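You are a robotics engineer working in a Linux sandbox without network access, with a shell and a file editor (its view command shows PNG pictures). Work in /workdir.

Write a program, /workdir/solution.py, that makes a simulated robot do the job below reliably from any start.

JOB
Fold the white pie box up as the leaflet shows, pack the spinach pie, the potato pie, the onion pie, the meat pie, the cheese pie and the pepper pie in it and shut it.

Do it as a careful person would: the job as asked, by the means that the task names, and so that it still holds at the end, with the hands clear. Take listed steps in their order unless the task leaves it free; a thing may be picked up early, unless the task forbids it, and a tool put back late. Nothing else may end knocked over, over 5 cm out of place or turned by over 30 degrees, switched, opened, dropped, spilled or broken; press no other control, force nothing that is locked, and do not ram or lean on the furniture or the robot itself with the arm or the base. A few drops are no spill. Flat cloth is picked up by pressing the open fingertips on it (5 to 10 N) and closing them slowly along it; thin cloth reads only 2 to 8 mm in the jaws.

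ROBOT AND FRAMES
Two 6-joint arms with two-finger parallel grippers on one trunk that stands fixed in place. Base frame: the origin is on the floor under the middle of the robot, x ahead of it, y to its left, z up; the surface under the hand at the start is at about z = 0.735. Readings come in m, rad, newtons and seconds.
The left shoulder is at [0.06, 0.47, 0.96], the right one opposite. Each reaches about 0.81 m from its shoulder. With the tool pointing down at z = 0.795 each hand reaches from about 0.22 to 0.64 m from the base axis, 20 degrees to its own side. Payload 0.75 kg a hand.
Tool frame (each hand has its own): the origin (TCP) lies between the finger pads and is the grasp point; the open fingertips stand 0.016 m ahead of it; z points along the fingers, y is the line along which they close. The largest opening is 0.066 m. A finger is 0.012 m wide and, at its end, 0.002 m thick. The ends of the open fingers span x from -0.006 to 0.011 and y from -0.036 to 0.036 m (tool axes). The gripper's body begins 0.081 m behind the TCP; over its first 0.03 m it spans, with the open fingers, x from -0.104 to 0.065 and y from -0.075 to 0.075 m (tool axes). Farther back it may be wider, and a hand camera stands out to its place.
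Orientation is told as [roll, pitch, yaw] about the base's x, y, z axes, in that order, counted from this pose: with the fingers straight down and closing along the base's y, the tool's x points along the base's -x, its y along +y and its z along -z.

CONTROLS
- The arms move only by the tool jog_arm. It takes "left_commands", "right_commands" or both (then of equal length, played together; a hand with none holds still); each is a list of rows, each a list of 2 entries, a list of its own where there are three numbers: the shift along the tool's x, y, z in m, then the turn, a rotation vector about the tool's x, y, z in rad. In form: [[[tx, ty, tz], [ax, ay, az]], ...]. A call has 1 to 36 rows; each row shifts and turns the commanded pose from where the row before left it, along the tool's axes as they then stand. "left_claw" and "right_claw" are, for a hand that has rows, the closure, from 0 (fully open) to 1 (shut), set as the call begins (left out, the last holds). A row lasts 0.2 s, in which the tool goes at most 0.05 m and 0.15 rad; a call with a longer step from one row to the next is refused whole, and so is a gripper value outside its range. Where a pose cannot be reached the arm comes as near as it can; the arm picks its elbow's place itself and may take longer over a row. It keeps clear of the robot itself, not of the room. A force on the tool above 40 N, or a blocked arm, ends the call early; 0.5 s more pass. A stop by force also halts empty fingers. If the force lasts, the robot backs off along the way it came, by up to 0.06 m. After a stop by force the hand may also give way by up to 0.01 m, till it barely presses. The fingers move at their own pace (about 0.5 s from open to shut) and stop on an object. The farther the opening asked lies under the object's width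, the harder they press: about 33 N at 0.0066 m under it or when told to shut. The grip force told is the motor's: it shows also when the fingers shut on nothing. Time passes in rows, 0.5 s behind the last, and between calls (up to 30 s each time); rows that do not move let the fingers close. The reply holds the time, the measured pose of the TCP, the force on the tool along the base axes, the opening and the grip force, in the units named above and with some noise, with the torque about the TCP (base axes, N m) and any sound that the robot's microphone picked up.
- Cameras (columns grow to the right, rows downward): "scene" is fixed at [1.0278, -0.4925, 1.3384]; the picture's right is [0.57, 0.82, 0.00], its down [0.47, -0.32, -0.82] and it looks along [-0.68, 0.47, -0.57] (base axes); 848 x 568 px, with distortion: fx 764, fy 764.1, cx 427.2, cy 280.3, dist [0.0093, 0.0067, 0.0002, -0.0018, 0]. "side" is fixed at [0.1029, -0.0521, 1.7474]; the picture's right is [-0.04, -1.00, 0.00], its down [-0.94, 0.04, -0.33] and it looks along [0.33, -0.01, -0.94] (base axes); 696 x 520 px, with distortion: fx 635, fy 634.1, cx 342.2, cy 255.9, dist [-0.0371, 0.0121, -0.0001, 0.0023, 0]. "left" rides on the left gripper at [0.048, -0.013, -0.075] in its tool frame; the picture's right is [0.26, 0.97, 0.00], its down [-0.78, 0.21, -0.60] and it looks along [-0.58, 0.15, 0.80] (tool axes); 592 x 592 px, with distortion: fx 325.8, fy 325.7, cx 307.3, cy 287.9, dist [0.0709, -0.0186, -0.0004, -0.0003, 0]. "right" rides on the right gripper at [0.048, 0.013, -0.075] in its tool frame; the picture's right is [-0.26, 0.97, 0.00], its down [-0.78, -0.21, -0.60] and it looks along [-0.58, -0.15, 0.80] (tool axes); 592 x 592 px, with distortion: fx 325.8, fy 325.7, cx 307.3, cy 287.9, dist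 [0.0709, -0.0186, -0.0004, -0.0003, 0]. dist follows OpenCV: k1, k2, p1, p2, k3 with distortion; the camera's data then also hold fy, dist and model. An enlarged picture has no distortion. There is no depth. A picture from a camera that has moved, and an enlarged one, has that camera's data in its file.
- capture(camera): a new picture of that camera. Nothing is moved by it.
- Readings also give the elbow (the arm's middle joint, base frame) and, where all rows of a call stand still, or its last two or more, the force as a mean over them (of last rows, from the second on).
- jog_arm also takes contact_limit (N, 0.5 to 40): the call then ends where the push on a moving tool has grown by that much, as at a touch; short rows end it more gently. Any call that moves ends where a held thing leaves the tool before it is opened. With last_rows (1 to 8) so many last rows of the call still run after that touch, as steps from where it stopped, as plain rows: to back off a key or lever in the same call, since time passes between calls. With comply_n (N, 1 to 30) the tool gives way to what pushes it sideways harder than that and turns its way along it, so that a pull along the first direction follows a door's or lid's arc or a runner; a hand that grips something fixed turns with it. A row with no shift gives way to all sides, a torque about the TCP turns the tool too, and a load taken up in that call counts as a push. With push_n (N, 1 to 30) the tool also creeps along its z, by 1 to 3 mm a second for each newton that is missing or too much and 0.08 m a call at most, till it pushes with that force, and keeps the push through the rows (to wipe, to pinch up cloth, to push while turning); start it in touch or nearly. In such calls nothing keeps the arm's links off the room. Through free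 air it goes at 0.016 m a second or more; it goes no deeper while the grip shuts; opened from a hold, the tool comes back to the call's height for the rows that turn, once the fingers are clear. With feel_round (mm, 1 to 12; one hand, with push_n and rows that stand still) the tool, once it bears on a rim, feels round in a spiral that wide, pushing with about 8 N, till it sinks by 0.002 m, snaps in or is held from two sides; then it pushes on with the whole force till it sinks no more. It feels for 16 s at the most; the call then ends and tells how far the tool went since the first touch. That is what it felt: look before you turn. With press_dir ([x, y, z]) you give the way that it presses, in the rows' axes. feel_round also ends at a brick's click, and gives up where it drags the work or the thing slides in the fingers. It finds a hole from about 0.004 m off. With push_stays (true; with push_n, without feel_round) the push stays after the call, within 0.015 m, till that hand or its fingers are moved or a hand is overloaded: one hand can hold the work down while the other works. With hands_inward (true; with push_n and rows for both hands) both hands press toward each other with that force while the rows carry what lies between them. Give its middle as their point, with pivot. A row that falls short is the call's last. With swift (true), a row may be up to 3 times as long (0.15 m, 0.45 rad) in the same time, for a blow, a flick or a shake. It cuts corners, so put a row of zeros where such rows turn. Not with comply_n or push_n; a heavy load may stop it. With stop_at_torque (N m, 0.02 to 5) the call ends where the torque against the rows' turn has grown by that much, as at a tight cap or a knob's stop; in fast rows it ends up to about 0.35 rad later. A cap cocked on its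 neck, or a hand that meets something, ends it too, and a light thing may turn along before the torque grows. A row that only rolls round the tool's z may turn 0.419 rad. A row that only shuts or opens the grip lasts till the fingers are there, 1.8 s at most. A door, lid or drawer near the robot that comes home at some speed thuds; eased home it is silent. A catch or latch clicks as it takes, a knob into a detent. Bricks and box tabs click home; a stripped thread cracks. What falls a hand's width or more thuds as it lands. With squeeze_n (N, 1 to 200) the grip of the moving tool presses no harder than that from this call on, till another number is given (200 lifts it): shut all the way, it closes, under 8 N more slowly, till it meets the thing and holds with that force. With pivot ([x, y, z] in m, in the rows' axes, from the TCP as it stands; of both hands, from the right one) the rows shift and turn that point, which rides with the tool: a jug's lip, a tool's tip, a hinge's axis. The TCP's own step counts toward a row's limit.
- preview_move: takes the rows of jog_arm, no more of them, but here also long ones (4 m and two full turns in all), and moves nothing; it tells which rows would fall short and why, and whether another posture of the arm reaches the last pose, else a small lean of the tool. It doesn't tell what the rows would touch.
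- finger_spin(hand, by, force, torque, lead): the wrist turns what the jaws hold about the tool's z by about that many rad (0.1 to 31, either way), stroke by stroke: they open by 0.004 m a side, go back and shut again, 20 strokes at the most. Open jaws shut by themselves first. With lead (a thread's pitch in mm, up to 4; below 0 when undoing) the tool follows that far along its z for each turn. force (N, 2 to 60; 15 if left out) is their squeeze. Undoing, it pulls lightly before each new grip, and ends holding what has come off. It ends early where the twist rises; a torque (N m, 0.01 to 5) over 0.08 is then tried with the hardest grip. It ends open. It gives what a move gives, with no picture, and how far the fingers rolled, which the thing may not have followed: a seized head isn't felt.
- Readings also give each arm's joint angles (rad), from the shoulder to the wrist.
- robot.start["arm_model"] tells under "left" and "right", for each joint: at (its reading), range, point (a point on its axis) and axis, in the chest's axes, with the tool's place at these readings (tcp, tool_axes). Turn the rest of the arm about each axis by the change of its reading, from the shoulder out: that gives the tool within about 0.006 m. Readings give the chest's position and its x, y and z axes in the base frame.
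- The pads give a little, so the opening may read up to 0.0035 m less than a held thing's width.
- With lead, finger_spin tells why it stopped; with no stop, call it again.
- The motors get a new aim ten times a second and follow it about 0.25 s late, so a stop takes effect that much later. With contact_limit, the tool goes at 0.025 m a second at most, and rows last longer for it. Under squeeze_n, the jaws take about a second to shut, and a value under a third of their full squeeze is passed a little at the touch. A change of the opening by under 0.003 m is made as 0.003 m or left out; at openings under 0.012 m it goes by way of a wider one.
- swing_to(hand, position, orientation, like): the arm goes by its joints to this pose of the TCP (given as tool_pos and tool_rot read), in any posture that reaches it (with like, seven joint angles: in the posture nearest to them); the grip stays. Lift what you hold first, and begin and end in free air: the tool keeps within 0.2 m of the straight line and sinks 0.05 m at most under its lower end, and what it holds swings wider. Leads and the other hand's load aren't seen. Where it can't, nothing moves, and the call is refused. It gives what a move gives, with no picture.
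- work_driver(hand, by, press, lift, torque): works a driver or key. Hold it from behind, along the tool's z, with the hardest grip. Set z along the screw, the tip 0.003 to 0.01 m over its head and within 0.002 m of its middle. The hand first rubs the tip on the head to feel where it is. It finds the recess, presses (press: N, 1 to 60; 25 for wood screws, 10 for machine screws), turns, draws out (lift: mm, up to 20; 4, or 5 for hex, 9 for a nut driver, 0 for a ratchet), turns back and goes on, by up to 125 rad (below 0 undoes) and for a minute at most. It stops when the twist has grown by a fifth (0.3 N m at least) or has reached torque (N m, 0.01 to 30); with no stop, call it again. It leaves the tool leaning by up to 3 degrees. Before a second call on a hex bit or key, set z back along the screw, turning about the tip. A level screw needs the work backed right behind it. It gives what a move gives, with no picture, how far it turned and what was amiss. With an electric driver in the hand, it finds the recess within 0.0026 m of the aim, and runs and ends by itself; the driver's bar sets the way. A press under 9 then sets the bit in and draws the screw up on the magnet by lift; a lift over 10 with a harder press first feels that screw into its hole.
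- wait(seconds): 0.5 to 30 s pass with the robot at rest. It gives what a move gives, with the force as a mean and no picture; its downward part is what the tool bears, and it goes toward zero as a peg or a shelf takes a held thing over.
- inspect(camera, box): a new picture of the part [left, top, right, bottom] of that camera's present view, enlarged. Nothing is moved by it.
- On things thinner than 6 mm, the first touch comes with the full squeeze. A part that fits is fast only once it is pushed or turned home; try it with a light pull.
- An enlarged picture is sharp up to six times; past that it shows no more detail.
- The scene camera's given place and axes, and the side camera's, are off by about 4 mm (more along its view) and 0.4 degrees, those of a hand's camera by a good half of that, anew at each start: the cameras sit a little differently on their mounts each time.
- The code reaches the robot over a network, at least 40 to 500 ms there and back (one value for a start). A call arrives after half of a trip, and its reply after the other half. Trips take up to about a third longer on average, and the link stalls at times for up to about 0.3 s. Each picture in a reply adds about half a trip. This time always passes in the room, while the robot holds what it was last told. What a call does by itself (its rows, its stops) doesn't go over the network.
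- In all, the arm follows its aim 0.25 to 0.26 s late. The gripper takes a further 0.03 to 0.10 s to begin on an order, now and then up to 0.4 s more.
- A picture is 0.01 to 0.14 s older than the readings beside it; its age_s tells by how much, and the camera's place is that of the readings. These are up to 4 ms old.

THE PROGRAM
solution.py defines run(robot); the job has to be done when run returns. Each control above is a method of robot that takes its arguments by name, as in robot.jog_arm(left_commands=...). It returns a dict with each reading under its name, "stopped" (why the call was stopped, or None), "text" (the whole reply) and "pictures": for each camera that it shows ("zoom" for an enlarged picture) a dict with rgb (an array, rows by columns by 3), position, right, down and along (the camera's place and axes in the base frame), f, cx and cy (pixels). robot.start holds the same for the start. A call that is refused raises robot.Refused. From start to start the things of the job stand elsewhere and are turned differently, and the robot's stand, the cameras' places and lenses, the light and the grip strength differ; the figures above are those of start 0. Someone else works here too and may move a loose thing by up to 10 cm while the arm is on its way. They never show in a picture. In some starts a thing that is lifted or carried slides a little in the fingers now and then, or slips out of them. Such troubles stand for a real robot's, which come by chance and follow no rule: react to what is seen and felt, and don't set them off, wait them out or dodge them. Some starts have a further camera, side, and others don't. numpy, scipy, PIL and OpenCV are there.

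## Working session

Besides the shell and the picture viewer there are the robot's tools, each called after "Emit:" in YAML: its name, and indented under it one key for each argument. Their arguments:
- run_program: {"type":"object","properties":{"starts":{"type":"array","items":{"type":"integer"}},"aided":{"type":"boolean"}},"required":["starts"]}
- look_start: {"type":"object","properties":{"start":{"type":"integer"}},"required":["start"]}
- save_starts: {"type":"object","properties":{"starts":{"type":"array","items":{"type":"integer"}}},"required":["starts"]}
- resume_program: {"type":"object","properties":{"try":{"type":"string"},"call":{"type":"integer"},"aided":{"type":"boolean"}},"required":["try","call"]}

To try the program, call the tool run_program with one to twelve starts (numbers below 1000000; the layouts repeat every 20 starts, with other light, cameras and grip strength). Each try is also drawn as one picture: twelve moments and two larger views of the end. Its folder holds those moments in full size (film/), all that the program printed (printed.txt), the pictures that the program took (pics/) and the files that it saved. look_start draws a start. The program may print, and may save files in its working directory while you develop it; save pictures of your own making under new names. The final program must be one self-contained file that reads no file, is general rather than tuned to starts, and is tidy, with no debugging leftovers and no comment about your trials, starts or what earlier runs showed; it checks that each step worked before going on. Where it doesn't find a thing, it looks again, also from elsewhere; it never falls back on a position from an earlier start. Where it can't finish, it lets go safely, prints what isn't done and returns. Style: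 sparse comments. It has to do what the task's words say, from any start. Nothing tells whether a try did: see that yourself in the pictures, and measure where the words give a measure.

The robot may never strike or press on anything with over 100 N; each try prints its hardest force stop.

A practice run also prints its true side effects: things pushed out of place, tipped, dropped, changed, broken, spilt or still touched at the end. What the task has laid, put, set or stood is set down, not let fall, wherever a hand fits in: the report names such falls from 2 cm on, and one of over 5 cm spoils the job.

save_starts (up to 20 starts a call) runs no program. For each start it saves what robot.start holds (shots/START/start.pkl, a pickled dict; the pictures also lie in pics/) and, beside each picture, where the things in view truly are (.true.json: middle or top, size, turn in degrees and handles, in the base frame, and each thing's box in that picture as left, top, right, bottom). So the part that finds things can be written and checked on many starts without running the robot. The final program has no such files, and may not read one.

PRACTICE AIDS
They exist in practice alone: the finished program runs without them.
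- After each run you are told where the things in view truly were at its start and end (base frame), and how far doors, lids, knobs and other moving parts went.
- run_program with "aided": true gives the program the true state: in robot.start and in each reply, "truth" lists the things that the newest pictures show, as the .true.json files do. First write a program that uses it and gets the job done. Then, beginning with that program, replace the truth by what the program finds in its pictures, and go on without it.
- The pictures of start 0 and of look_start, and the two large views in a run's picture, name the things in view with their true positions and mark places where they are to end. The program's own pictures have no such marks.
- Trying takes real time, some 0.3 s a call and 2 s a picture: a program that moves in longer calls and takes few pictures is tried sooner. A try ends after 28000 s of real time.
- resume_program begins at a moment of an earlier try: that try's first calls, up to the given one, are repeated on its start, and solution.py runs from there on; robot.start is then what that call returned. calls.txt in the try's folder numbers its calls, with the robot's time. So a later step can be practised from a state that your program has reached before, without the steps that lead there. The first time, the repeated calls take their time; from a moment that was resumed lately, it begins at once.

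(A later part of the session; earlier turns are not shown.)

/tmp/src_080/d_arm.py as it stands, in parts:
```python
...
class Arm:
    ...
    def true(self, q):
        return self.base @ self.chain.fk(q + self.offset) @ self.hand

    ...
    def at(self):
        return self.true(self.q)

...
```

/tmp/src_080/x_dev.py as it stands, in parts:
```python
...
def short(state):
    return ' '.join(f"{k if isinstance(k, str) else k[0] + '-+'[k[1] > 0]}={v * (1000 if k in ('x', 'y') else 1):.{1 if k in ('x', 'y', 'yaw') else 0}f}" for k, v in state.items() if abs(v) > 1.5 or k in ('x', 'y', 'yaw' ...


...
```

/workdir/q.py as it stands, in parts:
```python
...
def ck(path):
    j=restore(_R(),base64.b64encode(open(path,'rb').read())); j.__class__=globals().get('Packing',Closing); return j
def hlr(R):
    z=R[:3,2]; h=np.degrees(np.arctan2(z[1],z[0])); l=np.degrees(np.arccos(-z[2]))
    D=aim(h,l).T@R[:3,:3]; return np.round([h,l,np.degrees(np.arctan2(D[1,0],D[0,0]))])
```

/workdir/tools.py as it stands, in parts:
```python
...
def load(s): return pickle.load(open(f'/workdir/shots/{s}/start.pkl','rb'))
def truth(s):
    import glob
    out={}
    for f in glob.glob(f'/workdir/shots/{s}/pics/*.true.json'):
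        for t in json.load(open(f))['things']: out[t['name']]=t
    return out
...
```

```bash
cd /workdir && cat src/h_lid.py src/x_dev.py src/x_exp.py; cat go.sh build.sh lg.sh
```

```text
WALL = ('side', -1)
LID_UP = dict(pitch=-16, back=-2, lid=-1)
FLAT = ((55, 22, 21), (45, 30, 21), (35, 35, 20), (25, 33, 17), (16, 24, 15), (16, 8, 13))
PARTLY = FLAT[:3] + ((29, 35, 18),)


class Closing(Folding):
    def bend_flaps(self):
        rig, left, right = self.rig, self.left, self.right
        rig.swing({left: self.tip(0, 250, 220, aim(-90, 30))}, claws={left: 0.3})
        self.take(right, WALL, self.clasp(WALL, 62, 18, 25, -1), opening=0.04)
        self.move({**STATION, **LID_UP, 'y': 0.0, 'x': 0.44})
        peek(self, 'pitched', (0, 100, 0), 0.3)
        for name, x, along, radius, skew, flip in ((('wing', -1), 0.44, 288, 19, -68, -1), (('wing', 1), 0.39, 288, 19, 68, 1),
                                                   ('lip', 0.40, 0, 17, 0, -1)):
            self.move({'x': x})
            self.take(left, name, self.clasp(name, along, radius, skew, flip), bent=5, opening=0.045, standoff=0.06)
            self.move({name: 108}, pace=1.5)
            rig.robot.wait(seconds=2)
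            self.move({name: 63}, pace=1.5)
            self.let_go(left, 0.02, 0.06)
            self.state[name] = 57
            peek(self, 'off', (0, 100, 0), 0.3)
        rig.swing({left: self.tip(0, 250, 120, aim(-90, 30))}, claws={left: 0.3})
        self.move({'pitch': 0, 'y': -0.01, 'x': 0.39, 'back': 0, 'lid': 0, 'rise': 0})

    def crease_flap(self, name, along, skew, flip, strokes=FLAT):
        """One finger stands on the lid while the other closes over the flap and lays it flat."""
        rig, arm = self.rig, self.left

        def stand(opening, tilt):
            anchor = min(42, 57.5 - 35 * np.cos(np.radians(self.state[name])))
            R = (placed({**self.state, name: 90 + tilt})[name] @ self.clasp(name, along, 20, skew, flip))[:3, :3]
            spot = apply(placed(self.state)['lid'] @ crease(name, along), [-anchor / 1000, 0, CARD / 2])
            return pose(spot - R @ lowest_point(R, opening / 1000), R)
        rig.swing({arm: up(stand(66, 15), 0.06)}, claws={arm: 0})
        self.look(arm, 'flap')
        self.state['rise'] = 0
        rig.go(arm, up(stand(66, 15), 0.04), up(stand(66, 15), 0.008), step=0.012)
        rig.go(arm, stand(66, 15), step=0.004, free=False)
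        inward = -(placed(self.state)['lid'] @ crease(name, along))[:3, 0]
        rig.go(arm, arm.goal, force=-20 * EZ, rest=2)
        for opening, tilt, force in strokes:
            rig.go(arm, stand(opening, tilt), step=0.008, claw=1 - opening / 66, force=2 * inward - force * EZ)
        peek(self, 'flat', (0, 100, 0), 0.3)
        rig.robot.wait(seconds=4)
        rig.go(arm, arm.goal, force=-5 * EZ)
        rig.go(arm, up(stand(50, 10), 0.01), up(stand(50, 10), 0.06), claw=1 - 50 / 66, free=False)
        self.state[name] = 97

    def crease_flaps(self):
        for name, along, skew, flip in ((('wing', -1), 240, -15, 1), (('wing', 1), 235, -18, -1)):
            self.rig.swing({self.left: self.tip(0, 260, 110, aim(-90, 8))}, rest=0)
            self.crease_flap(name, along, skew, flip)

    def behind(self, state, radius, lean):
        return self.against('lid', state, rotv(EZ * np.radians(state['yaw'])) @ aim(-90, lean), 0, radius, 0.04, finger=0)

    def push_lid(self, start, *stops, count=6, **options):
        """The left fingertips push the lid from behind; a stop is a change of state, their radius and their lean."""
        paths = {self.left: [], **{arm: [] for arm in self.held}}
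        for change, *end in stops:
            for s in np.linspace(0, 1, count + 1)[1:]:
                state = between(self.state, change, s)
                paths[self.left].append(self.behind(state, *(np.array(start) * (1 - s) + s * np.array(end))))
                for arm, (panel, local) in self.held.items():
                    paths[arm].append(placed(state)[panel] @ local)
            self.state, start = state, end
        self.rig.follow(paths, free=False, **options)

    def raise_lid(self):
        rig, left, right, wing = self.rig, self.left, self.right, ('wing', -1)
        self.let_go(right, 0.04, 0.06)
        self.press({right: (20, -38, aim(88, 21))}, 10, 0.066)
        self.take(left, wing, self.clasp(wing, 250, 18, -40, 1), bent=96 - self.state[wing], opening=0.04, look=False)
        self.move(dict(back=73, lid=6), pace=1.2)
        peek(self, 'lifted', (0, 100, 50), 0.25)
        rig.robot.wait(seconds=2)
        self.move(dict(back=36, lid=2), pace=1.5)
        self.let_go(left, 0.025, 0.05)
        peek(self, 'off', (0, 100, 50), 0.25)
        rig.swing({left: self.tip(0, 400, 220, aim(-90, 55))}, claws={left: 0.4})
        self.state.update(back=23, lid=0)
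        self.look(left, 'lifted')
        if self.state['back'] < 18:
            raise Trouble('low')
        under = up(self.behind(self.state, 160, 75), -0.012)
        rig.swing({left: pose(EY * 0.08) @ under})
        rig.go(left, under)
        self.push_lid((160, 75), (dict(back=72, lid=10), 110, 80), (dict(back=92, lid=10), 60, 70))
        peek(self, 'up', (0, 100, 50), 0.25)
        rig.robot.wait(seconds=4)
        self.push_lid((60, 70), (dict(back=72, lid=8), 80, 80), (dict(back=45, lid=4), 100, 85), count=4)
        rig.go(left, pose(EY * 0.1) @ left.goal)
        self.lift(right)
        self.state.update(back=52, lid=5)
        peek(self, 'off', (0, 100, 50), 0.25)

    def shut(self):
        rig, left, right = self.rig, self.left, self.right
        horn = self.tip(0, -92, 37, aim(90, 45, 90))
        rig.swing({right: back(horn, 0.06), left: self.behind({**self.state, 'back': self.state['back'] - 20}, 165, 80)}, claws={right: 1 - 36 / 66, left: 0.4})
        rig.go(right, back(horn, 0.025), horn, step=0.012)
        rig.settle(right, horn)
        rig.grip(right, 1, squeeze_n=6, rows=7)
        log(self.where(right), right.opening)
        peek(self, 'horn', (0, -60, 50), 0.12)
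        self.state['back'] -= 8
        rig.go(left, self.behind(self.state, 165, 80))
        self.push_lid((165, 80), (dict(back=90, lid=10), 135, 70), (dict(lid=45), 105, 50), (dict(lid=66), 105, 38))
        peek(self, 'up', (0, 0, 50), 0.2)
        start = (105, 38)

        def rocked(lean):
            return turn_about(apply(self.box, [0, -0.092, 0.040]), self.box[:3, 0], np.radians(lean - 45)) @ horn
        rig.go(right, rocked(33), rocked(20), step=0.008, free=False)
        peek(self, f'rocked {right.opening}', (0, -60, 50), 0.12)
        for lid, radius, lean in ((76, 105, 35), (82, 105, 33)):
            self.push_lid(start, (dict(lid=lid), radius, lean), count=3, forces={left: -4 * EZ})
            start = (radius, lean)
            peek(self, f'lid {lid}', (0, -60, 50), 0.12)
        rig.go(right, rocked(33), rocked(45), step=0.008, free=False)
        self.push_lid(start, (dict(lid=87), 105, 30), count=3, forces={left: -4 * EZ})
        start = (105, 30)
        peek(self, f'lid 87', (0, -60, 50), 0.12)
        checkpoint(self, 'k')
        rig.grip(right, 1 - (right.opening + 0.004) / 0.066, squeeze_n=200)
        rig.go(right, up(back(right.goal, 0.04), 0.005), step=0.01, free=False)
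        peek(self, 'horn off', (0, -60, 50), 0.12)
        self.push_lid(start, (dict(lid=91), 105, 28), count=3, forces={left: -14 * EZ})
        peek(self, 'pressed', (0, -60, 50), 0.12)
        checkpoint(self, 'l')
        rig.go(left, left.goal, force=-3 * EZ)
        rig.go(left, up(left.goal, 0.03), step=0.01, free=False)
        peek(self, 'off', (0, 0, 50), 0.2)
        rig.robot.wait(seconds=20)
        peek(self, 'later', (0, 0, 50), 0.2)


import pickle, base64, json, time
from PIL import Image
LOG = open('log.txt', 'w')
np.set_printoptions(suppress=True, precision=1, linewidth=200)


def log(*a):
    print(*a, file=LOG, flush=True)


class Counted:
    def __init__(self, robot, n=0):
        self.robot, self.n, self.start, self.Refused, self.truth = robot, n, robot.start, robot.Refused, {}

    def __getattr__(self, name):
        def call(**kw):
            r = getattr(self.robot, name)(**kw)
            self.n += 1
            for t in r.get('truth') or []:
                self.truth[t['name'].replace('white pie box', '').strip()] = dict(t, n=self.n)
            heard = [l for l in r['text'].splitlines() if any(w in l.lower() for w in ('sound', 'hear', 'click', 'thud', 'crack'))]
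            if heard:
                log('#', self.n, heard)
            return r
        return call


def checkpoint(job, name):
    robot, job.rig.robot = job.rig.robot, None
    reply, job.rig.reply = job.rig.reply, None
    for v in job.fixed.values():
        v.rgb = None
    pickle.dump((robot.n, flatten(job)), open(f'ck_{name}.pkl', 'wb'))
    job.rig.robot, job.rig.reply = robot, reply
    log('CHECKPOINT', name, robot.n)


def flatten(job):
    import io

    class P(pickle.Pickler):
        def persistent_id(self, o):
            return o.__name__ if isinstance(o, type) and globals().get(o.__name__) is o and o.__name__ in OWN else None
    f = io.BytesIO()
    P(f, 2).dump(job)
    return f.getvalue()


OWN = ('Job', 'Folding', 'Closing', 'Packing', 'Rig', 'Arm', 'Chain', 'View', 'Survey', 'Tracker')


def restore(robot, text):
    import io

    class U(pickle.Unpickler):
        def persistent_load(self, name):
            return globals()[name]
    n, blob = pickle.loads(base64.b64decode(text))
    job = U(io.BytesIO(blob)).load()
    job.rig.robot = Counted(robot, n); job.rig.reply = robot.start or {'right_grip_force': 0, 'left_grip_force': 0}
    if not hasattr(job, 'state'):
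        B = job.__dict__['box']; job.state = dict(x=B[0, 3], y=B[1, 3], yaw=np.degrees(yaw_of(B))); job.held = {}
    for a in job.rig.arms:
        if a.lag.shape[1] == 2:
            old, a.lag, a.lag_cov = a.lag, LAG.copy(), np.array([np.diag(s) ** 2 for s in LAG_SPREAD])
            a.lag[:, 0] = old[:, 0]
            a.touch = TIP * EZ
    return job


def peek(job, tag, centre=(0, 0, 0), span=0.2, cam='side'):
    """Enlarged picture round a point of the box, and the true angles."""
    r = job.rig.robot
    v = job.fixed[cam]
    Q = apply(inv(v.T), apply(job.box, np.array(centre) / 1000))
    c, w = v.pixels(Q), v.f[0] * span / Q[2]
    box = [int(max(0, c[0] - w)), int(max(0, c[1] - w * .75)), int(min(v.size[0], c[0] + w)), int(min(v.size[1], c[1] + w * .75))]
    im = r.inspect(camera=cam, box=box)['pictures']['zoom']['rgb'].copy()
    now = {k: t['now'] for k, t in r.truth.items() if 'now' in t and t['n'] == r.n and abs(t['now']) > 0.4}
    b = r.truth.get('', {})
    cv2.putText(im, f'{r.n} {tag}', (5, 22), 0, 0.7, (0, 255, 0), 2)
    Image.fromarray(im).save(f'peek_{r.n:04d}.jpg', quality=88)
    if b:
        log('@', r.n, tag, short({k: v for k, v in truestate(job).items() if isinstance(k, str) and k in 'x y yaw' or any(NAMES.get(n) == k and t['n'] == r.n for n, t in r.truth.items())}), 'z', round(b['centre'][2] * 1000 - job.box[2, 3] * 1000), 'tilt', b['tilt'])


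TRACE = []
_take = Rig.take


def _traced(self, reply):
    _take(self, reply)
    for a in self.arms:
        TRACE.append((self.robot.n if hasattr(self.robot, 'n') else 0, a.name, a.q_cmd.copy(), a.q.copy(), a.chain.jac(a.q)[1],
                      np.r_[reply.get(a.name + '_mean force', reply[a.name + '_ft_force']), reply[a.name + '_wrist_torque']]))


Rig.take = _traced


def run(robot):
    try:
        experiment(robot)
    except Exception:
        import traceback
        log(traceback.format_exc())
        print('EXC')
    pickle.dump(TRACE, open('trace.pkl', 'wb'))


def handpeek(job, arm, tag, centre, span=0.03):
    if not hasattr(job, 'lens'):
        job.lens = {}
    if arm.name not in job.lens:
        job.lens[arm.name] = View(job.rig.robot.capture(camera=arm.name)['pictures'][arm.name])
    v = job.lens[arm.name]
    v.T, v.rgb = arm.camera, None
    job.fixed[arm.name] = v
    peek(job, tag, centre, span, arm.name)
    del job.fixed[arm.name]




def wforce(arm, K=np.eye(4)):
    T, J = arm.chain.jac(arm.q)
    tau = STIFFNESS * (arm.q_cmd - arm.q - (arm.lag * arm.lag_terms(J)).sum(1))
    r = T[:3, :3] @ arm.touch
    A = J.T @ np.vstack([np.eye(3), np.cross(r, np.eye(3)).T])
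    W = np.array([1 / .4, 1 / 4., 1 / 1.5, 1 / .05, 1 / .15, 1 / .05])
    return K[:3, :3].T @ np.linalg.lstsq(A * W[:, None], tau * W, rcond=None)[0]


def wtorque(arm, K=np.eye(4)):
    """Moment that the wrist gives about its centre."""
    T, J = arm.chain.jac(arm.q)
    tau = STIFFNESS * (arm.q_cmd - arm.q - (arm.lag * arm.lag_terms(J)).sum(1))
    return (K[:3, :3].T @ np.linalg.solve(J[3:, 3:].T, tau[3:]) * 100).round()


NAMES = {'front wall': 'front', 'wall top': 'top', 'inner wall': 'inner', 'back wall': 'back', 'lid': 'lid', 'lid flap': 'lip'}
for _s, _n in ((-1, 'left'), (1, 'right')):
    NAMES.update({_n + ' side': ('side', _s), _n + ' front ear': ('ear', _s), _n + ' back ear': ('heel', _s), _n + ' lid wing': ('wing', _s)})


def short(state):
    return ' '.join(f"{k if isinstance(k, str) else k[0] + '-+'[k[1] > 0]}={v * (1000 if k in ('x', 'y') else 1):.{1 if k in ('x', 'y', 'yaw') else 0}f}" for k, v in state.items() if abs(v) > 1.5 or k in ('x', 'y', 'yaw'))


def truestate(job):
    r = job.rig.robot
    t = r.truth['']
    state = {NAMES[k]: v['now'] for k, v in r.truth.items() if k in NAMES and v['n'] >= r.n - 2}
    state.update(x=t['centre'][0], y=t['centre'][1], yaw=t['yaw'])
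    axes = [np.array(v['axis']) for k, v in r.truth.items() if v['n'] == r.n and k in ('front wall', 'wall top', 'inner wall', 'back wall', 'lid', 'lid flap')]
    if axes:
        a = axes[0] * np.sign(axes[0][0])
        if t['tilt'] < 5:
            state['yaw'] = (np.degrees(np.arctan2(a[1], a[0])) + t['yaw']) / 2
    return state


def truebox(job):
    job.state = {**job.state, 'roll': 0, 'pitch': 0, **truestate(job)}


def snap(job, arm, tag=''):
    """Hand picture kept with its true camera pose and the true state, for work on the vision."""
    v = job.rig.picture(arm.name)
    r = job.rig.robot
    now = {k: t['now'] for k, t in r.truth.items() if 'now' in t}
    pickle.dump(dict(rgb=v.rgb, f=v.f, c=v.c, dist=v.dist, camera=arm.camera, at=arm.at, opening=arm.opening, box=job.box, state=dict(job.state), now=now,
                     truth=r.truth.get(''), arm=arm.name, tag=tag), open(f'snap_{r.n:04d}.pkl', 'wb'))
    return v




def flatlook(job, arm, reaches=(20, 12, 8, 5, 4, 3)):
    v = snap(job, arm, 'flat')
    C, (P, _, _), share = fit_flat(v, inv(arm.camera) @ job.box, reaches)
    B = arm.camera @ C
    log('look', arm.name, B[:3, 3] * 1000, np.degrees(logr(B[:3, :3])), round(share, 2), len(P))
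    return B


def _look(job, arm, tag=''):
    snap(job, arm, tag)
    r = job.rig.robot
    if '' not in r.truth:
        return
    t = r.truth['']
    new = truestate(job)
    if t['tilt'] > 5:
        key = 'roll' if abs(job.state.get('roll', 0)) > abs(job.state.get('pitch', 0)) else 'pitch'
        new[key] = t['tilt'] * np.sign(job.state[key])
    job.state = {**job.state, **new, 'rise': 0}
    job.state['rise'] = max(0, t['centre'][2] - job.box[2, 3] - 0.001)
    log('look', r.n, tag, short(job.state), round(job.state['rise'] * 1000))


Job.look = _look


def experiment(robot):
    job = self = restore(robot, STATE); job.__class__ = Closing; rig = job.rig
    self.shut()
#!/bin/bash
cd /workdir; ./build.sh "$@"; python3 dry.py 2>&1 | grep -E "^tight|^#|line .* in [a-z_]+$|Trouble:|dry ok|Error" | grep -v "dry.py" | tail -${N:-25}
#!/bin/bash
# build.sh [checkpoint.pkl]
cd /workdir; cat src/[a-w]_*.py src/x_dev.py > solution.py
if [ -n "$1" ]; then echo "STATE='$(base64 -w0 $1)'" >> solution.py; python3 -c "import pickle;print('call',pickle.load(open('$1','rb'))[0])"; fi
cat ${2:-src/x_exp.py} >> solution.py; python3 -m py_compile solution.py
#!/bin/bash
# lg.sh 'regex of keys to drop' slice
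cd /workdir; grep -v '^    \|^  File' $(ls -d runs/* | tail -1)/log.txt | sed -E "s/($1)=[0-9-]+ ?//g" | cut -c1-170 | tail -n ${N:-70}; python3 show.py - "${2:-:}" $3
```

```bash
cd /workdir; cat dry.py clear.py tools.py show.py q.py
```

```text
# kinematic dry run of an experiment that starts from a checkpoint
import os,sys,runpy,numpy as np
os.makedirs('/tmp/dry',exist_ok=True); os.chdir('/tmp/dry')
src=open('/workdir/solution.py').read()
G={'__name__':'sol'}; exec(compile(src,'solution.py','exec'),G)
class Fake:
    Refused=Exception; start={}; n=0; rows=0
    def reply(self):
        r={'t':0,'text':'','stopped':None,'pictures':{'zoom':{'rgb':np.zeros((30,40,3),np.uint8)}}}
        for a in JOB.rig.arms:
            T=a.chain.fk(a.q_goal); q=np.zeros(7); q[a.chain.keep]=a.q_goal
            r[a.name+'_tool_pos']=T[:3,3]; r[a.name+'_tool_rot']=G['Rot'].from_matrix(T[:3,:3]@G['DOWN']).as_euler('xyz')
            r[a.name+'_joint angles']=q; r[a.name+'_opening']=self.op.get(a.name,a.opening)
            r[a.name+'_ft_force']=np.zeros(3); r[a.name+'_grip_force']=0; r[a.name+'_wrist_torque']=np.zeros(3)
        return r
    op={}
    def jog_arm(self,**k):
        self.n+=1; self.rows+=max(len(k.get(h+'_commands',[])) for h in('left','right'))
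        for h in('left','right'):
            if h+'_claw' in k: self.op[h]=0.066*(1-k[h+'_claw']) if k[h+'_claw']<1 else 0.002
        return self.reply()
    def wait(self,**k): return self.reply()
    def capture(self,**k): return self.reply()
    def inspect(self,**k): return self.reply()
_r=G['restore']
def restore(robot,text):
    global JOB
    JOB=_r(robot,text); return JOB
G['restore']=restore
G['truestate']=lambda j:j.state; G['truebox']=G['log']=lambda *a:None; G['checkpoint']=lambda *a:None
G['peek']=G['handpeek']=G['snap']=lambda *a,**k:None
G['flatlook']=lambda *a,**k:None; G['Job'].look=lambda *a,**k:None
sys.path.insert(0,'/workdir'); import clear
_m=G['Job'].move
def move(self,*ch,**k):
    global MOVE
    MOVE=(dict(self.state),ch); r=_m(self,*ch,**k); MOVE=None; return r
MOVE=None; G['Job'].move=move
_p=G['Rig'].play
def play(self,joints,claws=None,*a,**k):
    n=max(len(q) for q in joints.values()); worst={}
    ops={m:(0.066*(1-claws[m]) if claws and m in claws else m.opening) for m in self.arms}
    prev={m:m.q_goal for m in self.arms}; jump=0
    for i in range(n):
        qs={m:(joints[m][min(i,len(joints[m])-1)] if m in joints else m.q_goal) for m in self.arms}
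        jump=max(jump,*[np.abs(qs[m]-prev[m]).max() for m in qs]); prev=qs
        st=JOB.state if not MOVE else G['between'](MOVE[0],MOVE[1][0],(i+1)/n) if len(MOVE[1])==1 else None
        for key,v in clear.check(G,JOB,qs,ops,st).items(): worst[key]=min(worst.get(key,9),v)
    bad={key:round(v*1000) for key,v in worst.items() if v<0.011}
    if jump>0.3: bad['jump']=round(jump,2)
    if bad:
        fr=sys._getframe(1); where=[]
        while fr and fr.f_code.co_name!='<module>':
            if fr.f_code.co_name not in('follow','go','swing','grip','settle','move'): where.append(f'{fr.f_code.co_name}:{fr.f_lineno}')
            fr=fr.f_back
        print('tight',' '.join(where[:2]),bad)
    return _p(self,joints,claws,*a,**k)
G['Rig'].play=play
f=Fake(); G['experiment'](f); print('dry ok',f.n,'calls',f.rows,'rows')
# clearance model for planning (dev only)
import numpy as np
def boxpts(x,y,z,n=4):
    g=np.array(np.meshgrid(np.linspace(*x,n),np.linspace(*y,n),np.linspace(*z,n))).reshape(3,-1).T
    return g/1000
BODY=[((-35,30),(-75,75),(-125,-81)),((30,65),(-32,32),(-125,-68)),((-104,-30),(-25,25),(-160,-85)),((-35,35),(-35,35),(-235,-125))]
BODYP=np.vstack([boxpts(*b,5) for b in BODY])
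def fingerpts(o,t0=0):
    P=[]
    for s in(-1,1):
        for t in np.r_[np.arange(t0,30,4),np.arange(30,98,10)]:
            w=min(t,60)
            for x in (-1.6-.357*w,3,7.9+.2*w):
                for y in (o*500+.096*min(t,40),o*500+2+.44*min(t,75)): P.append((x,s*y,16-t))
    return np.array(P)/1000
def dbox(P,b):
    lo,hi=np.array(b).T/1000
    d=np.maximum(lo-P,P-hi); return np.linalg.norm(np.maximum(d,0),axis=1)+np.minimum(d.max(1),0)
def armpts(G,a,q,o):
    T=a.true(q); pts=a.chain.frames(q+a.offset)[1]
    w=G['apply'](T,[0,0,-.2]); e=pts[2]
    return T,G['apply'](T,BODYP),G['apply'](T,fingerpts(o)),np.linspace(w,e,7)
PLAT=((-300,190),(-700,700),(780,833)); TAB=((210,900),(-900,470),(700,735)); TRAY=((280,700),(-400,-150),(730,765))
def stand(P): return np.where((P[:,1]<.40)&(P[:,1]>-.17),(0.575+0.45*(P[:,2]-.735)-P[:,0])*.9,1)
def check(G,job,qs,ops,st):
    out={}; D={a:armpts(G,a,qs[a],ops[a]) for a in job.rig.arms}
    for a,(T,B,F,L) in D.items():
        n=a.name[0]; A=np.vstack([B,F])
        out[n+'plat']=min(dbox(A,PLAT).min(),dbox(L,PLAT).min()-.035); out[n+'tab']=dbox(B,TAB).min(); d=dbox(F,TAB).min(); out[n+'FINGERTABLE']=d if d<.002 else 1
        out[n+'tray']=dbox(A,TRAY).min(); out[n+'stand']=min(stand(A).min(),stand(L).min()-.035)
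        q=qs[a]; out[n+'sing']=abs(q[4])/10-.015; out[n+'lim']=min((q-a.chain.range[:,0]).min(),(a.chain.range[:,1]-q).min())/4
        if st is None: continue
        fr=G['placed'](st); P=np.vstack([G['apply'](fr[k],np.c_[e[0][::2],np.zeros(len(e[0][::2]))]) for k,e in G['EDGES'].items()])
        Q=G['apply'](G['inv'](T),P); out[n+'box']=min(dbox(Q,b).min() for b in BODY)
    (T1,B1,F1,L1),(T2,B2,F2,L2)=D.values()
    d=1
    for (T,_,_,_),(_,B,F,L) in ((D[job.left],D[job.right]),(D[job.right],D[job.left])):
        I=G['inv'](T)
        for b in BODY: d=min(d,dbox(G['apply'](I,np.vstack([B,F])),b).min(),dbox(G['apply'](I,L),b).min()-.035)
    out['hands']=min(d,np.linalg.norm(F1[:,None]-F2[None],axis=2).min(),np.linalg.norm(L1[:,None]-L2[None],axis=2).min()-.07)
    return out
import pickle, json, numpy as np, cv2
from PIL import Image
def load(s): return pickle.load(open(f'/workdir/shots/{s}/start.pkl','rb'))
def truth(s):
    import glob
    out={}
    for f in glob.glob(f'/workdir/shots/{s}/pics/*.true.json'):
        for t in json.load(open(f))['things']: out[t['name']]=t
    return out
def montage(ims, cols, path, w=None):
    ims=[np.asarray(i) for i in ims]
    if w: ims=[cv2.resize(i,(w,int(i.shape[0]*w/i.shape[1])),interpolation=cv2.INTER_AREA) for i in ims]
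    H=max(i.shape[0] for i in ims);W=max(i.shape[1] for i in ims)
    rows=(len(ims)+cols-1)//cols
    out=np.zeros((rows*H,cols*W,3),np.uint8)
    for k,i in enumerate(ims):
        if i.ndim==2: i=np.dstack([i]*3)
        out[(k//cols)*H:(k//cols)*H+i.shape[0],(k%cols)*W:(k%cols)*W+i.shape[1]]=i[...,:3]
    Image.fromarray(out).save(path)
def loadpic(path):
    j=json.load(open(path.replace('.png','.json')))
    p={k:(np.array(v) if isinstance(v,list) else v) for k,v in j.items()}
    p['rgb']=np.array(Image.open(path).convert('RGB'))
    return p
def project(p,P):
    P=np.asarray(P,float); d=P-p['position']
    z=d@p['along']; x=d@p['right']/z; y=d@p['down']/z
    if p.get('dist') is not None:
        k1,k2,p1,p2,k3=p['dist']; r2=x*x+y*y; f=1+k1*r2+k2*r2*r2+k3*r2**3
        x,y=x*f+2*p1*x*y+p2*(r2+2*x*x), y*f+p1*(r2+2*y*y)+2*p2*x*y
    return np.stack([p['f']*x+p['cx'],p.get('fy',p['f'])*y+p['cy']],-1)
def ortho(p,c,yaw,z,ur,vr,res):
    a=np.radians(yaw); ex=np.array([np.cos(a),np.sin(a),0]); ey=np.array([-np.sin(a),np.cos(a),0])
    u=np.arange(ur[0],ur[1],res); v=np.arange(vr[0],vr[1],res)
    V,U=np.meshgrid(v,u)
    P=np.array([c[0],c[1],z])+U[...,None]*ex+V[...,None]*ey
    q=project(p,P).astype(np.float32)
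    return cv2.remap(p['rgb'],q[...,0],q[...,1],cv2.INTER_CUBIC)
import sys,glob; sys.path.insert(0,'/workdir')
from tools import *
d=sorted(glob.glob('/workdir/runs/*'))[-1] if len(sys.argv)<2 or sys.argv[1]=='-' else sorted(glob.glob(f'/workdir/runs/{sys.argv[1]}*'))[-1]
fs=sorted(glob.glob(d+'/peek_*.jpg')); print(d,len(fs))
if len(sys.argv)>2: fs=eval('fs['+sys.argv[2]+']')
cols=int(sys.argv[3]) if len(sys.argv)>3 else (3 if len(fs)<=9 else 4)
if fs: montage([Image.open(f) for f in fs],cols,'/workdir/pics/m0.png',w=min(1200//cols,400))
# quick console: python3 -i q.py  or  exec(open('q.py').read())
import os,glob,numpy as np
src=''.join(open(f).read() for f in sorted(glob.glob('/workdir/src/[a-w]_*.py')))+open('/workdir/src/x_dev.py').read().replace("open('log.txt', 'w')","__import__('sys').stdout")
exec(compile(src,'sol','exec'))
class _R: start=None; Refused=Exception
def ck(path):
    j=restore(_R(),base64.b64encode(open(path,'rb').read())); j.__class__=globals().get('Packing',Closing); return j
def hlr(R):
    z=R[:3,2]; h=np.degrees(np.arctan2(z[1],z[0])); l=np.degrees(np.arccos(-z[2]))
    D=aim(h,l).T@R[:3,:3]; return np.round([h,l,np.degrees(np.arctan2(D[1,0],D[0,0]))])
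```

```bash
cd /workdir && ls runs | tail -5; ls runs/078_start13 | head -40; python3 - <<'E'
import json,glob
f=glob.glob('shots/13/pics/*right*.true.json')[0]
for t in json.load(open(f)) if isinstance(json.load(open(f)),list) else json.load(open(f))['things']:
    if 'pie' in t['name'] and 'box' not in t['name'] or 'tray' in t['name']: print(t)
E
```

```text
076_start13
077_start13
078_start13
079_start13
080_start13
calls.txt
ck_i.pkl
ck_j.pkl
ck_k.pkl
ck_l.pkl
film
film.png
log.txt
peek_0274.jpg
peek_0288.jpg
peek_0293.jpg
peek_0299.jpg
peek_0304.jpg
peek_0315.jpg
peek_0317.jpg
peek_0319.jpg
peek_0321.jpg
peek_0323.jpg
peek_0325.jpg
peek_0328.jpg
peek_0330.jpg
pics
printed.txt
snap_0266.pkl
snap_0278.pkl
snap_0295.pkl
snap_0305.pkl
solution.py
trace.pkl
{'name': 'spinach pie', 'centre': [0.407, -0.229, 0.75], 'size': [0.051, 0.049, 0.022], 'yaw': -99.0, 'tilt': 0, 'foot_top_z': [0.739, 0.761], 'box': [399, -4, 469, 82]}
{'name': 'potato pie', 'centre': [0.487, -0.234, 0.75], 'size': [0.051, 0.049, 0.022], 'yaw': -90.0, 'tilt': 0, 'foot_top_z': [0.739, 0.761], 'box': [407, 119, 465, 179]}
{'name': 'onion pie', 'centre': [0.567, -0.239, 0.75], 'size': [0.051, 0.049, 0.022], 'yaw': -81.0, 'tilt': 0, 'foot_top_z': [0.739, 0.761], 'box': [413, 223, 432, 250]}
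{'name': 'meat pie', 'centre': [0.406, -0.31, 0.75], 'size': [0.044, 0.044, 0.022], 'yaw': -99.0, 'tilt': 0, 'foot_top_z': [0.739, 0.761], 'box': [306, 43, 363, 112]}
{'name': 'cheese pie', 'centre': [0.486, -0.314, 0.75], 'size': [0.044, 0.044, 0.022], 'yaw': -90.0, 'tilt': 0, 'foot_top_z': [0.739, 0.761], 'box': [326, 146, 374, 201]}
{'name': 'pepper pie', 'centre': [0.566, -0.319, 0.75], 'size': [0.044, 0.044, 0.022], 'yaw': -81.0, 'tilt': 0, 'foot_top_z': [0.739, 0.761], 'box': [339, 222, 384, 267]}
{'name': 'pierced wind cover', 'centre': [0.432, -0.455, 0.77], 'size': [0.063, 0.063, 0.052], 'yaw': -90.0, 'tilt': 0, 'foot_top_z': [0.744, 0.796], 'box': [158, 125, 231, 198]}
{'name': 'baking tray', 'centre': [0.488, -0.274, 0.739], 'size': [0.17, 0.26, 0.008], 'yaw': -93.0, 'tilt': 0, 'foot_top_z': [0.735, 0.743], 'box': [268, -22, 497, 282]}
```

View /workdir/runs/080_start13/film.png

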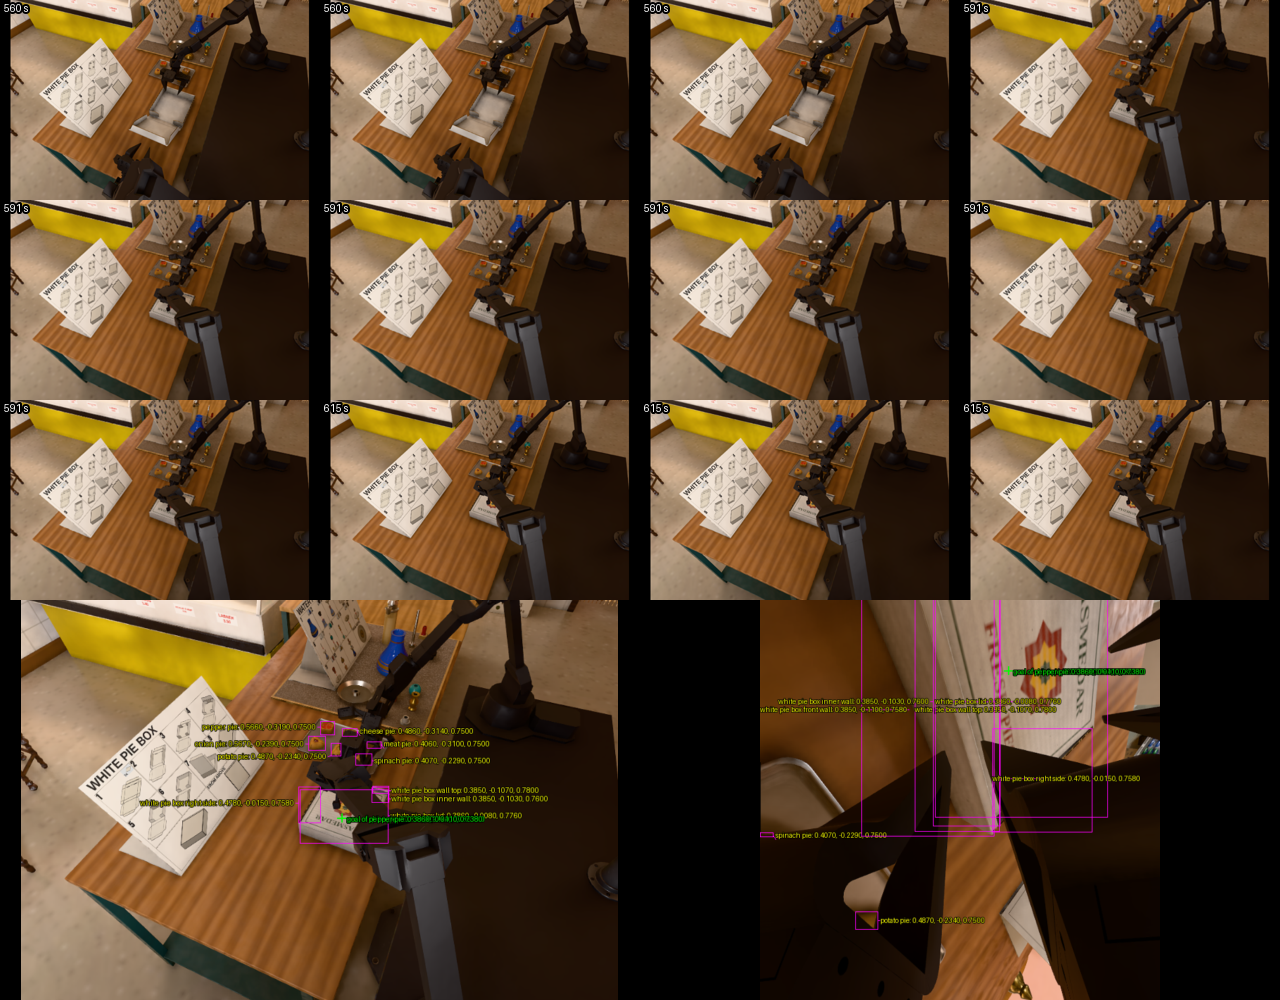

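```bash
cd /workdir && python3 - <<'E'
exec(open('q.py').read())
j=ck('runs/078_start13/ck_j.pkl')
print(short(j.state)); print(j.left.at[:3,3]*1000,hlr(j.left.at),j.right.at[:3,3]*1000,hlr(j.right.at))
import pickle
from tools import *
s=pickle.load(open('runs/078_start13/snap_0305.pkl','rb')); print(s['now'],s['truth'])
for st in range(20):
    t=truth(st); print(st,[ (k[:3],round(v['centre'][0]*1000),round(v['centre'][1]*1000),round(v['yaw'])) for k,v in t.items() if k in('spinach pie','onion pie','meat pie','pepper pie')], [(k,round(v['centre'][0]*1000),round(v['centre'][1]*1000),round(v['foot_top_z'][1]*1000-735)) for k,v in t.items() if 'pie' not in k and 'tray' not in k and 'centre' in v and 'foot_top_z' in v and 'leaf' not in k and v['centre'][1]<0 and v['centre'][1]>-.5])
E
```

```text
x=387.0 y=-15.0 yaw=-2.1 lip=70 back=52 front=89 top=79 inner=100 ear-=90 heel+=98 wing+=101 wing-=95 heel-=91 ear+=90 side+=89 side-=88
[398.6 294.2 846.8] [-93.  86.   1.] [407.1 -50.9 835. ] [88. 20.  0.]
{'left back ear': 91.0, 'left side': 88.5, 'back wall': 90.6, 'lid': -0.5, 'lid flap': 70.1, 'right lid wing': 101.3, 'left lid wing': 95.4, 'right back ear': 98.4, 'wall top': 79.3, 'inner wall': 99.6, 'front wall': 89.4, 'right side': 88.6, 'left front ear': 89.5, 'right front ear': 89.5} {'name': 'white pie box', 'centre': [0.387, -0.015, 0.736], 'size': [0.183, 0.193, 0.003], 'yaw': -2.0, 'tilt': 0, 'foot_top_z': [0.735, 0.738], 'n': 305}
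0 [('spi', 390, -237, -92), ('oni', 549, -227, -74), ('mea', 398, -317, -92), ('pep', 558, -306, -74)] [('bowl grommet', 337, -450, 31)]
1 [('spi', 378, -237, -109), ('oni', 533, -275, -91), ('mea', 362, -316, -109), ('pep', 518, -353, -91)] []
2 [('spi', 378, -235, -100), ('oni', 538, -247, -82), ('mea', 376, -316, -100), ('pep', 536, -327, -82)] []
3 [('spi', 469, -240, -82), ('oni', 624, -201, -64), ('mea', 492, -317, -82), ('pep', 647, -277, -64)] [('bowl grommet', 337, -450, 31)]
4 [('spi', 372, -209, -109), ('oni', 528, -246, -91), ('mea', 357, -288, -109), ('pep', 513, -324, -91)] [('bowl grommet', 337, -450, 31)]
5 [('spi', 272, -287, -95), ('oni', 432, -285, -77), ('mea', 277, -367, -95), ('pep', 437, -365, -77)] []
6 [('spi', 329, -208, -93), ('oni', 489, -201, -75), ('mea', 336, -288, -93), ('pep', 496, -280, -75)] [('brass shaft sleeve', 282, -480, 71), ('ash plate', 492, -485, 23)]
7 [('spi', 480, -206, -96), ('oni', 640, -207, -78), ('mea', 484, -286, -96), ('pep', 644, -286, -78)] [('bowl grommet', 387, -400, 31)]
8 [('spi', 370, -204, -95), ('oni', 530, -203, -77), ('mea', 374, -285, -95), ('pep', 534, -283, -77)] [('bowl grommet', 387, -400, 31), ('brass shaft sleeve', 382, -480, 71)]
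9 [('spi', 469, -222, -107), ('oni', 626, -253, -89), ('mea', 457, -302, -107), ('pep', 614, -332, -89)] [('bowl grommet', 337, -450, 31)]
10 [('spi', 331, -232, -100), ('oni', 491, -245, -82), ('mea', 329, -312, -100), ('pep', 488, -325, -82)] [('bowl grommet', 337, -450, 31)]
11 [('spi', 457, -249, -94), ('oni', 617, -245, -76), ('mea', 463, -329, -94), ('pep', 623, -324, -76)] []
12 [('spi', 407, -245, -100), ('oni', 566, -257, -82), ('mea', 405, -326, -100), ('pep', 564, -336, -82)] [('bowl grommet', 337, -450, 31)]
13 [('spi', 407, -229, -99), ('oni', 567, -239, -81), ('mea', 406, -310, -99), ('pep', 566, -319, -81)] [('bowl grommet', 337, -450, 31)]
14 [('spi', 324, -207, -97), ('oni', 484, -212, -79), ('mea', 325, -287, -97), ('pep', 485, -291, -79)] [('bowl grommet', 287, -400, 31), ('brass shaft sleeve', 282, -480, 71)]
15 [('spi', 408, -245, -94), ('oni', 568, -241, -76), ('mea', 414, -326, -94), ('pep', 574, -320, -76)] [('bowl grommet', 337, -450, 31)]
16 [('spi', 359, -248, -97), ('oni', 519, -251, -79), ('mea', 361, -329, -97), ('pep', 521, -330, -79)] [('bowl grommet', 337, -450, 31)]
17 [('spi', 403, -239, -98), ('oni', 563, -246, -80), ('mea', 403, -319, -98), ('pep', 563, -326, -80)] [('bowl grommet', 337, -450, 31)]
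18 [('spi', 289, -256, -91), ('oni', 448, -244, -73), ('mea', 299, -336, -91), ('pep', 458, -323, -73)] [('bowl grommet', 287, -450, 31)]
19 [('spi', 385, -241, -100), ('oni', 544, -253, -82), ('mea', 383, -322, -100), ('pep', 542, -333, -82)] []
```

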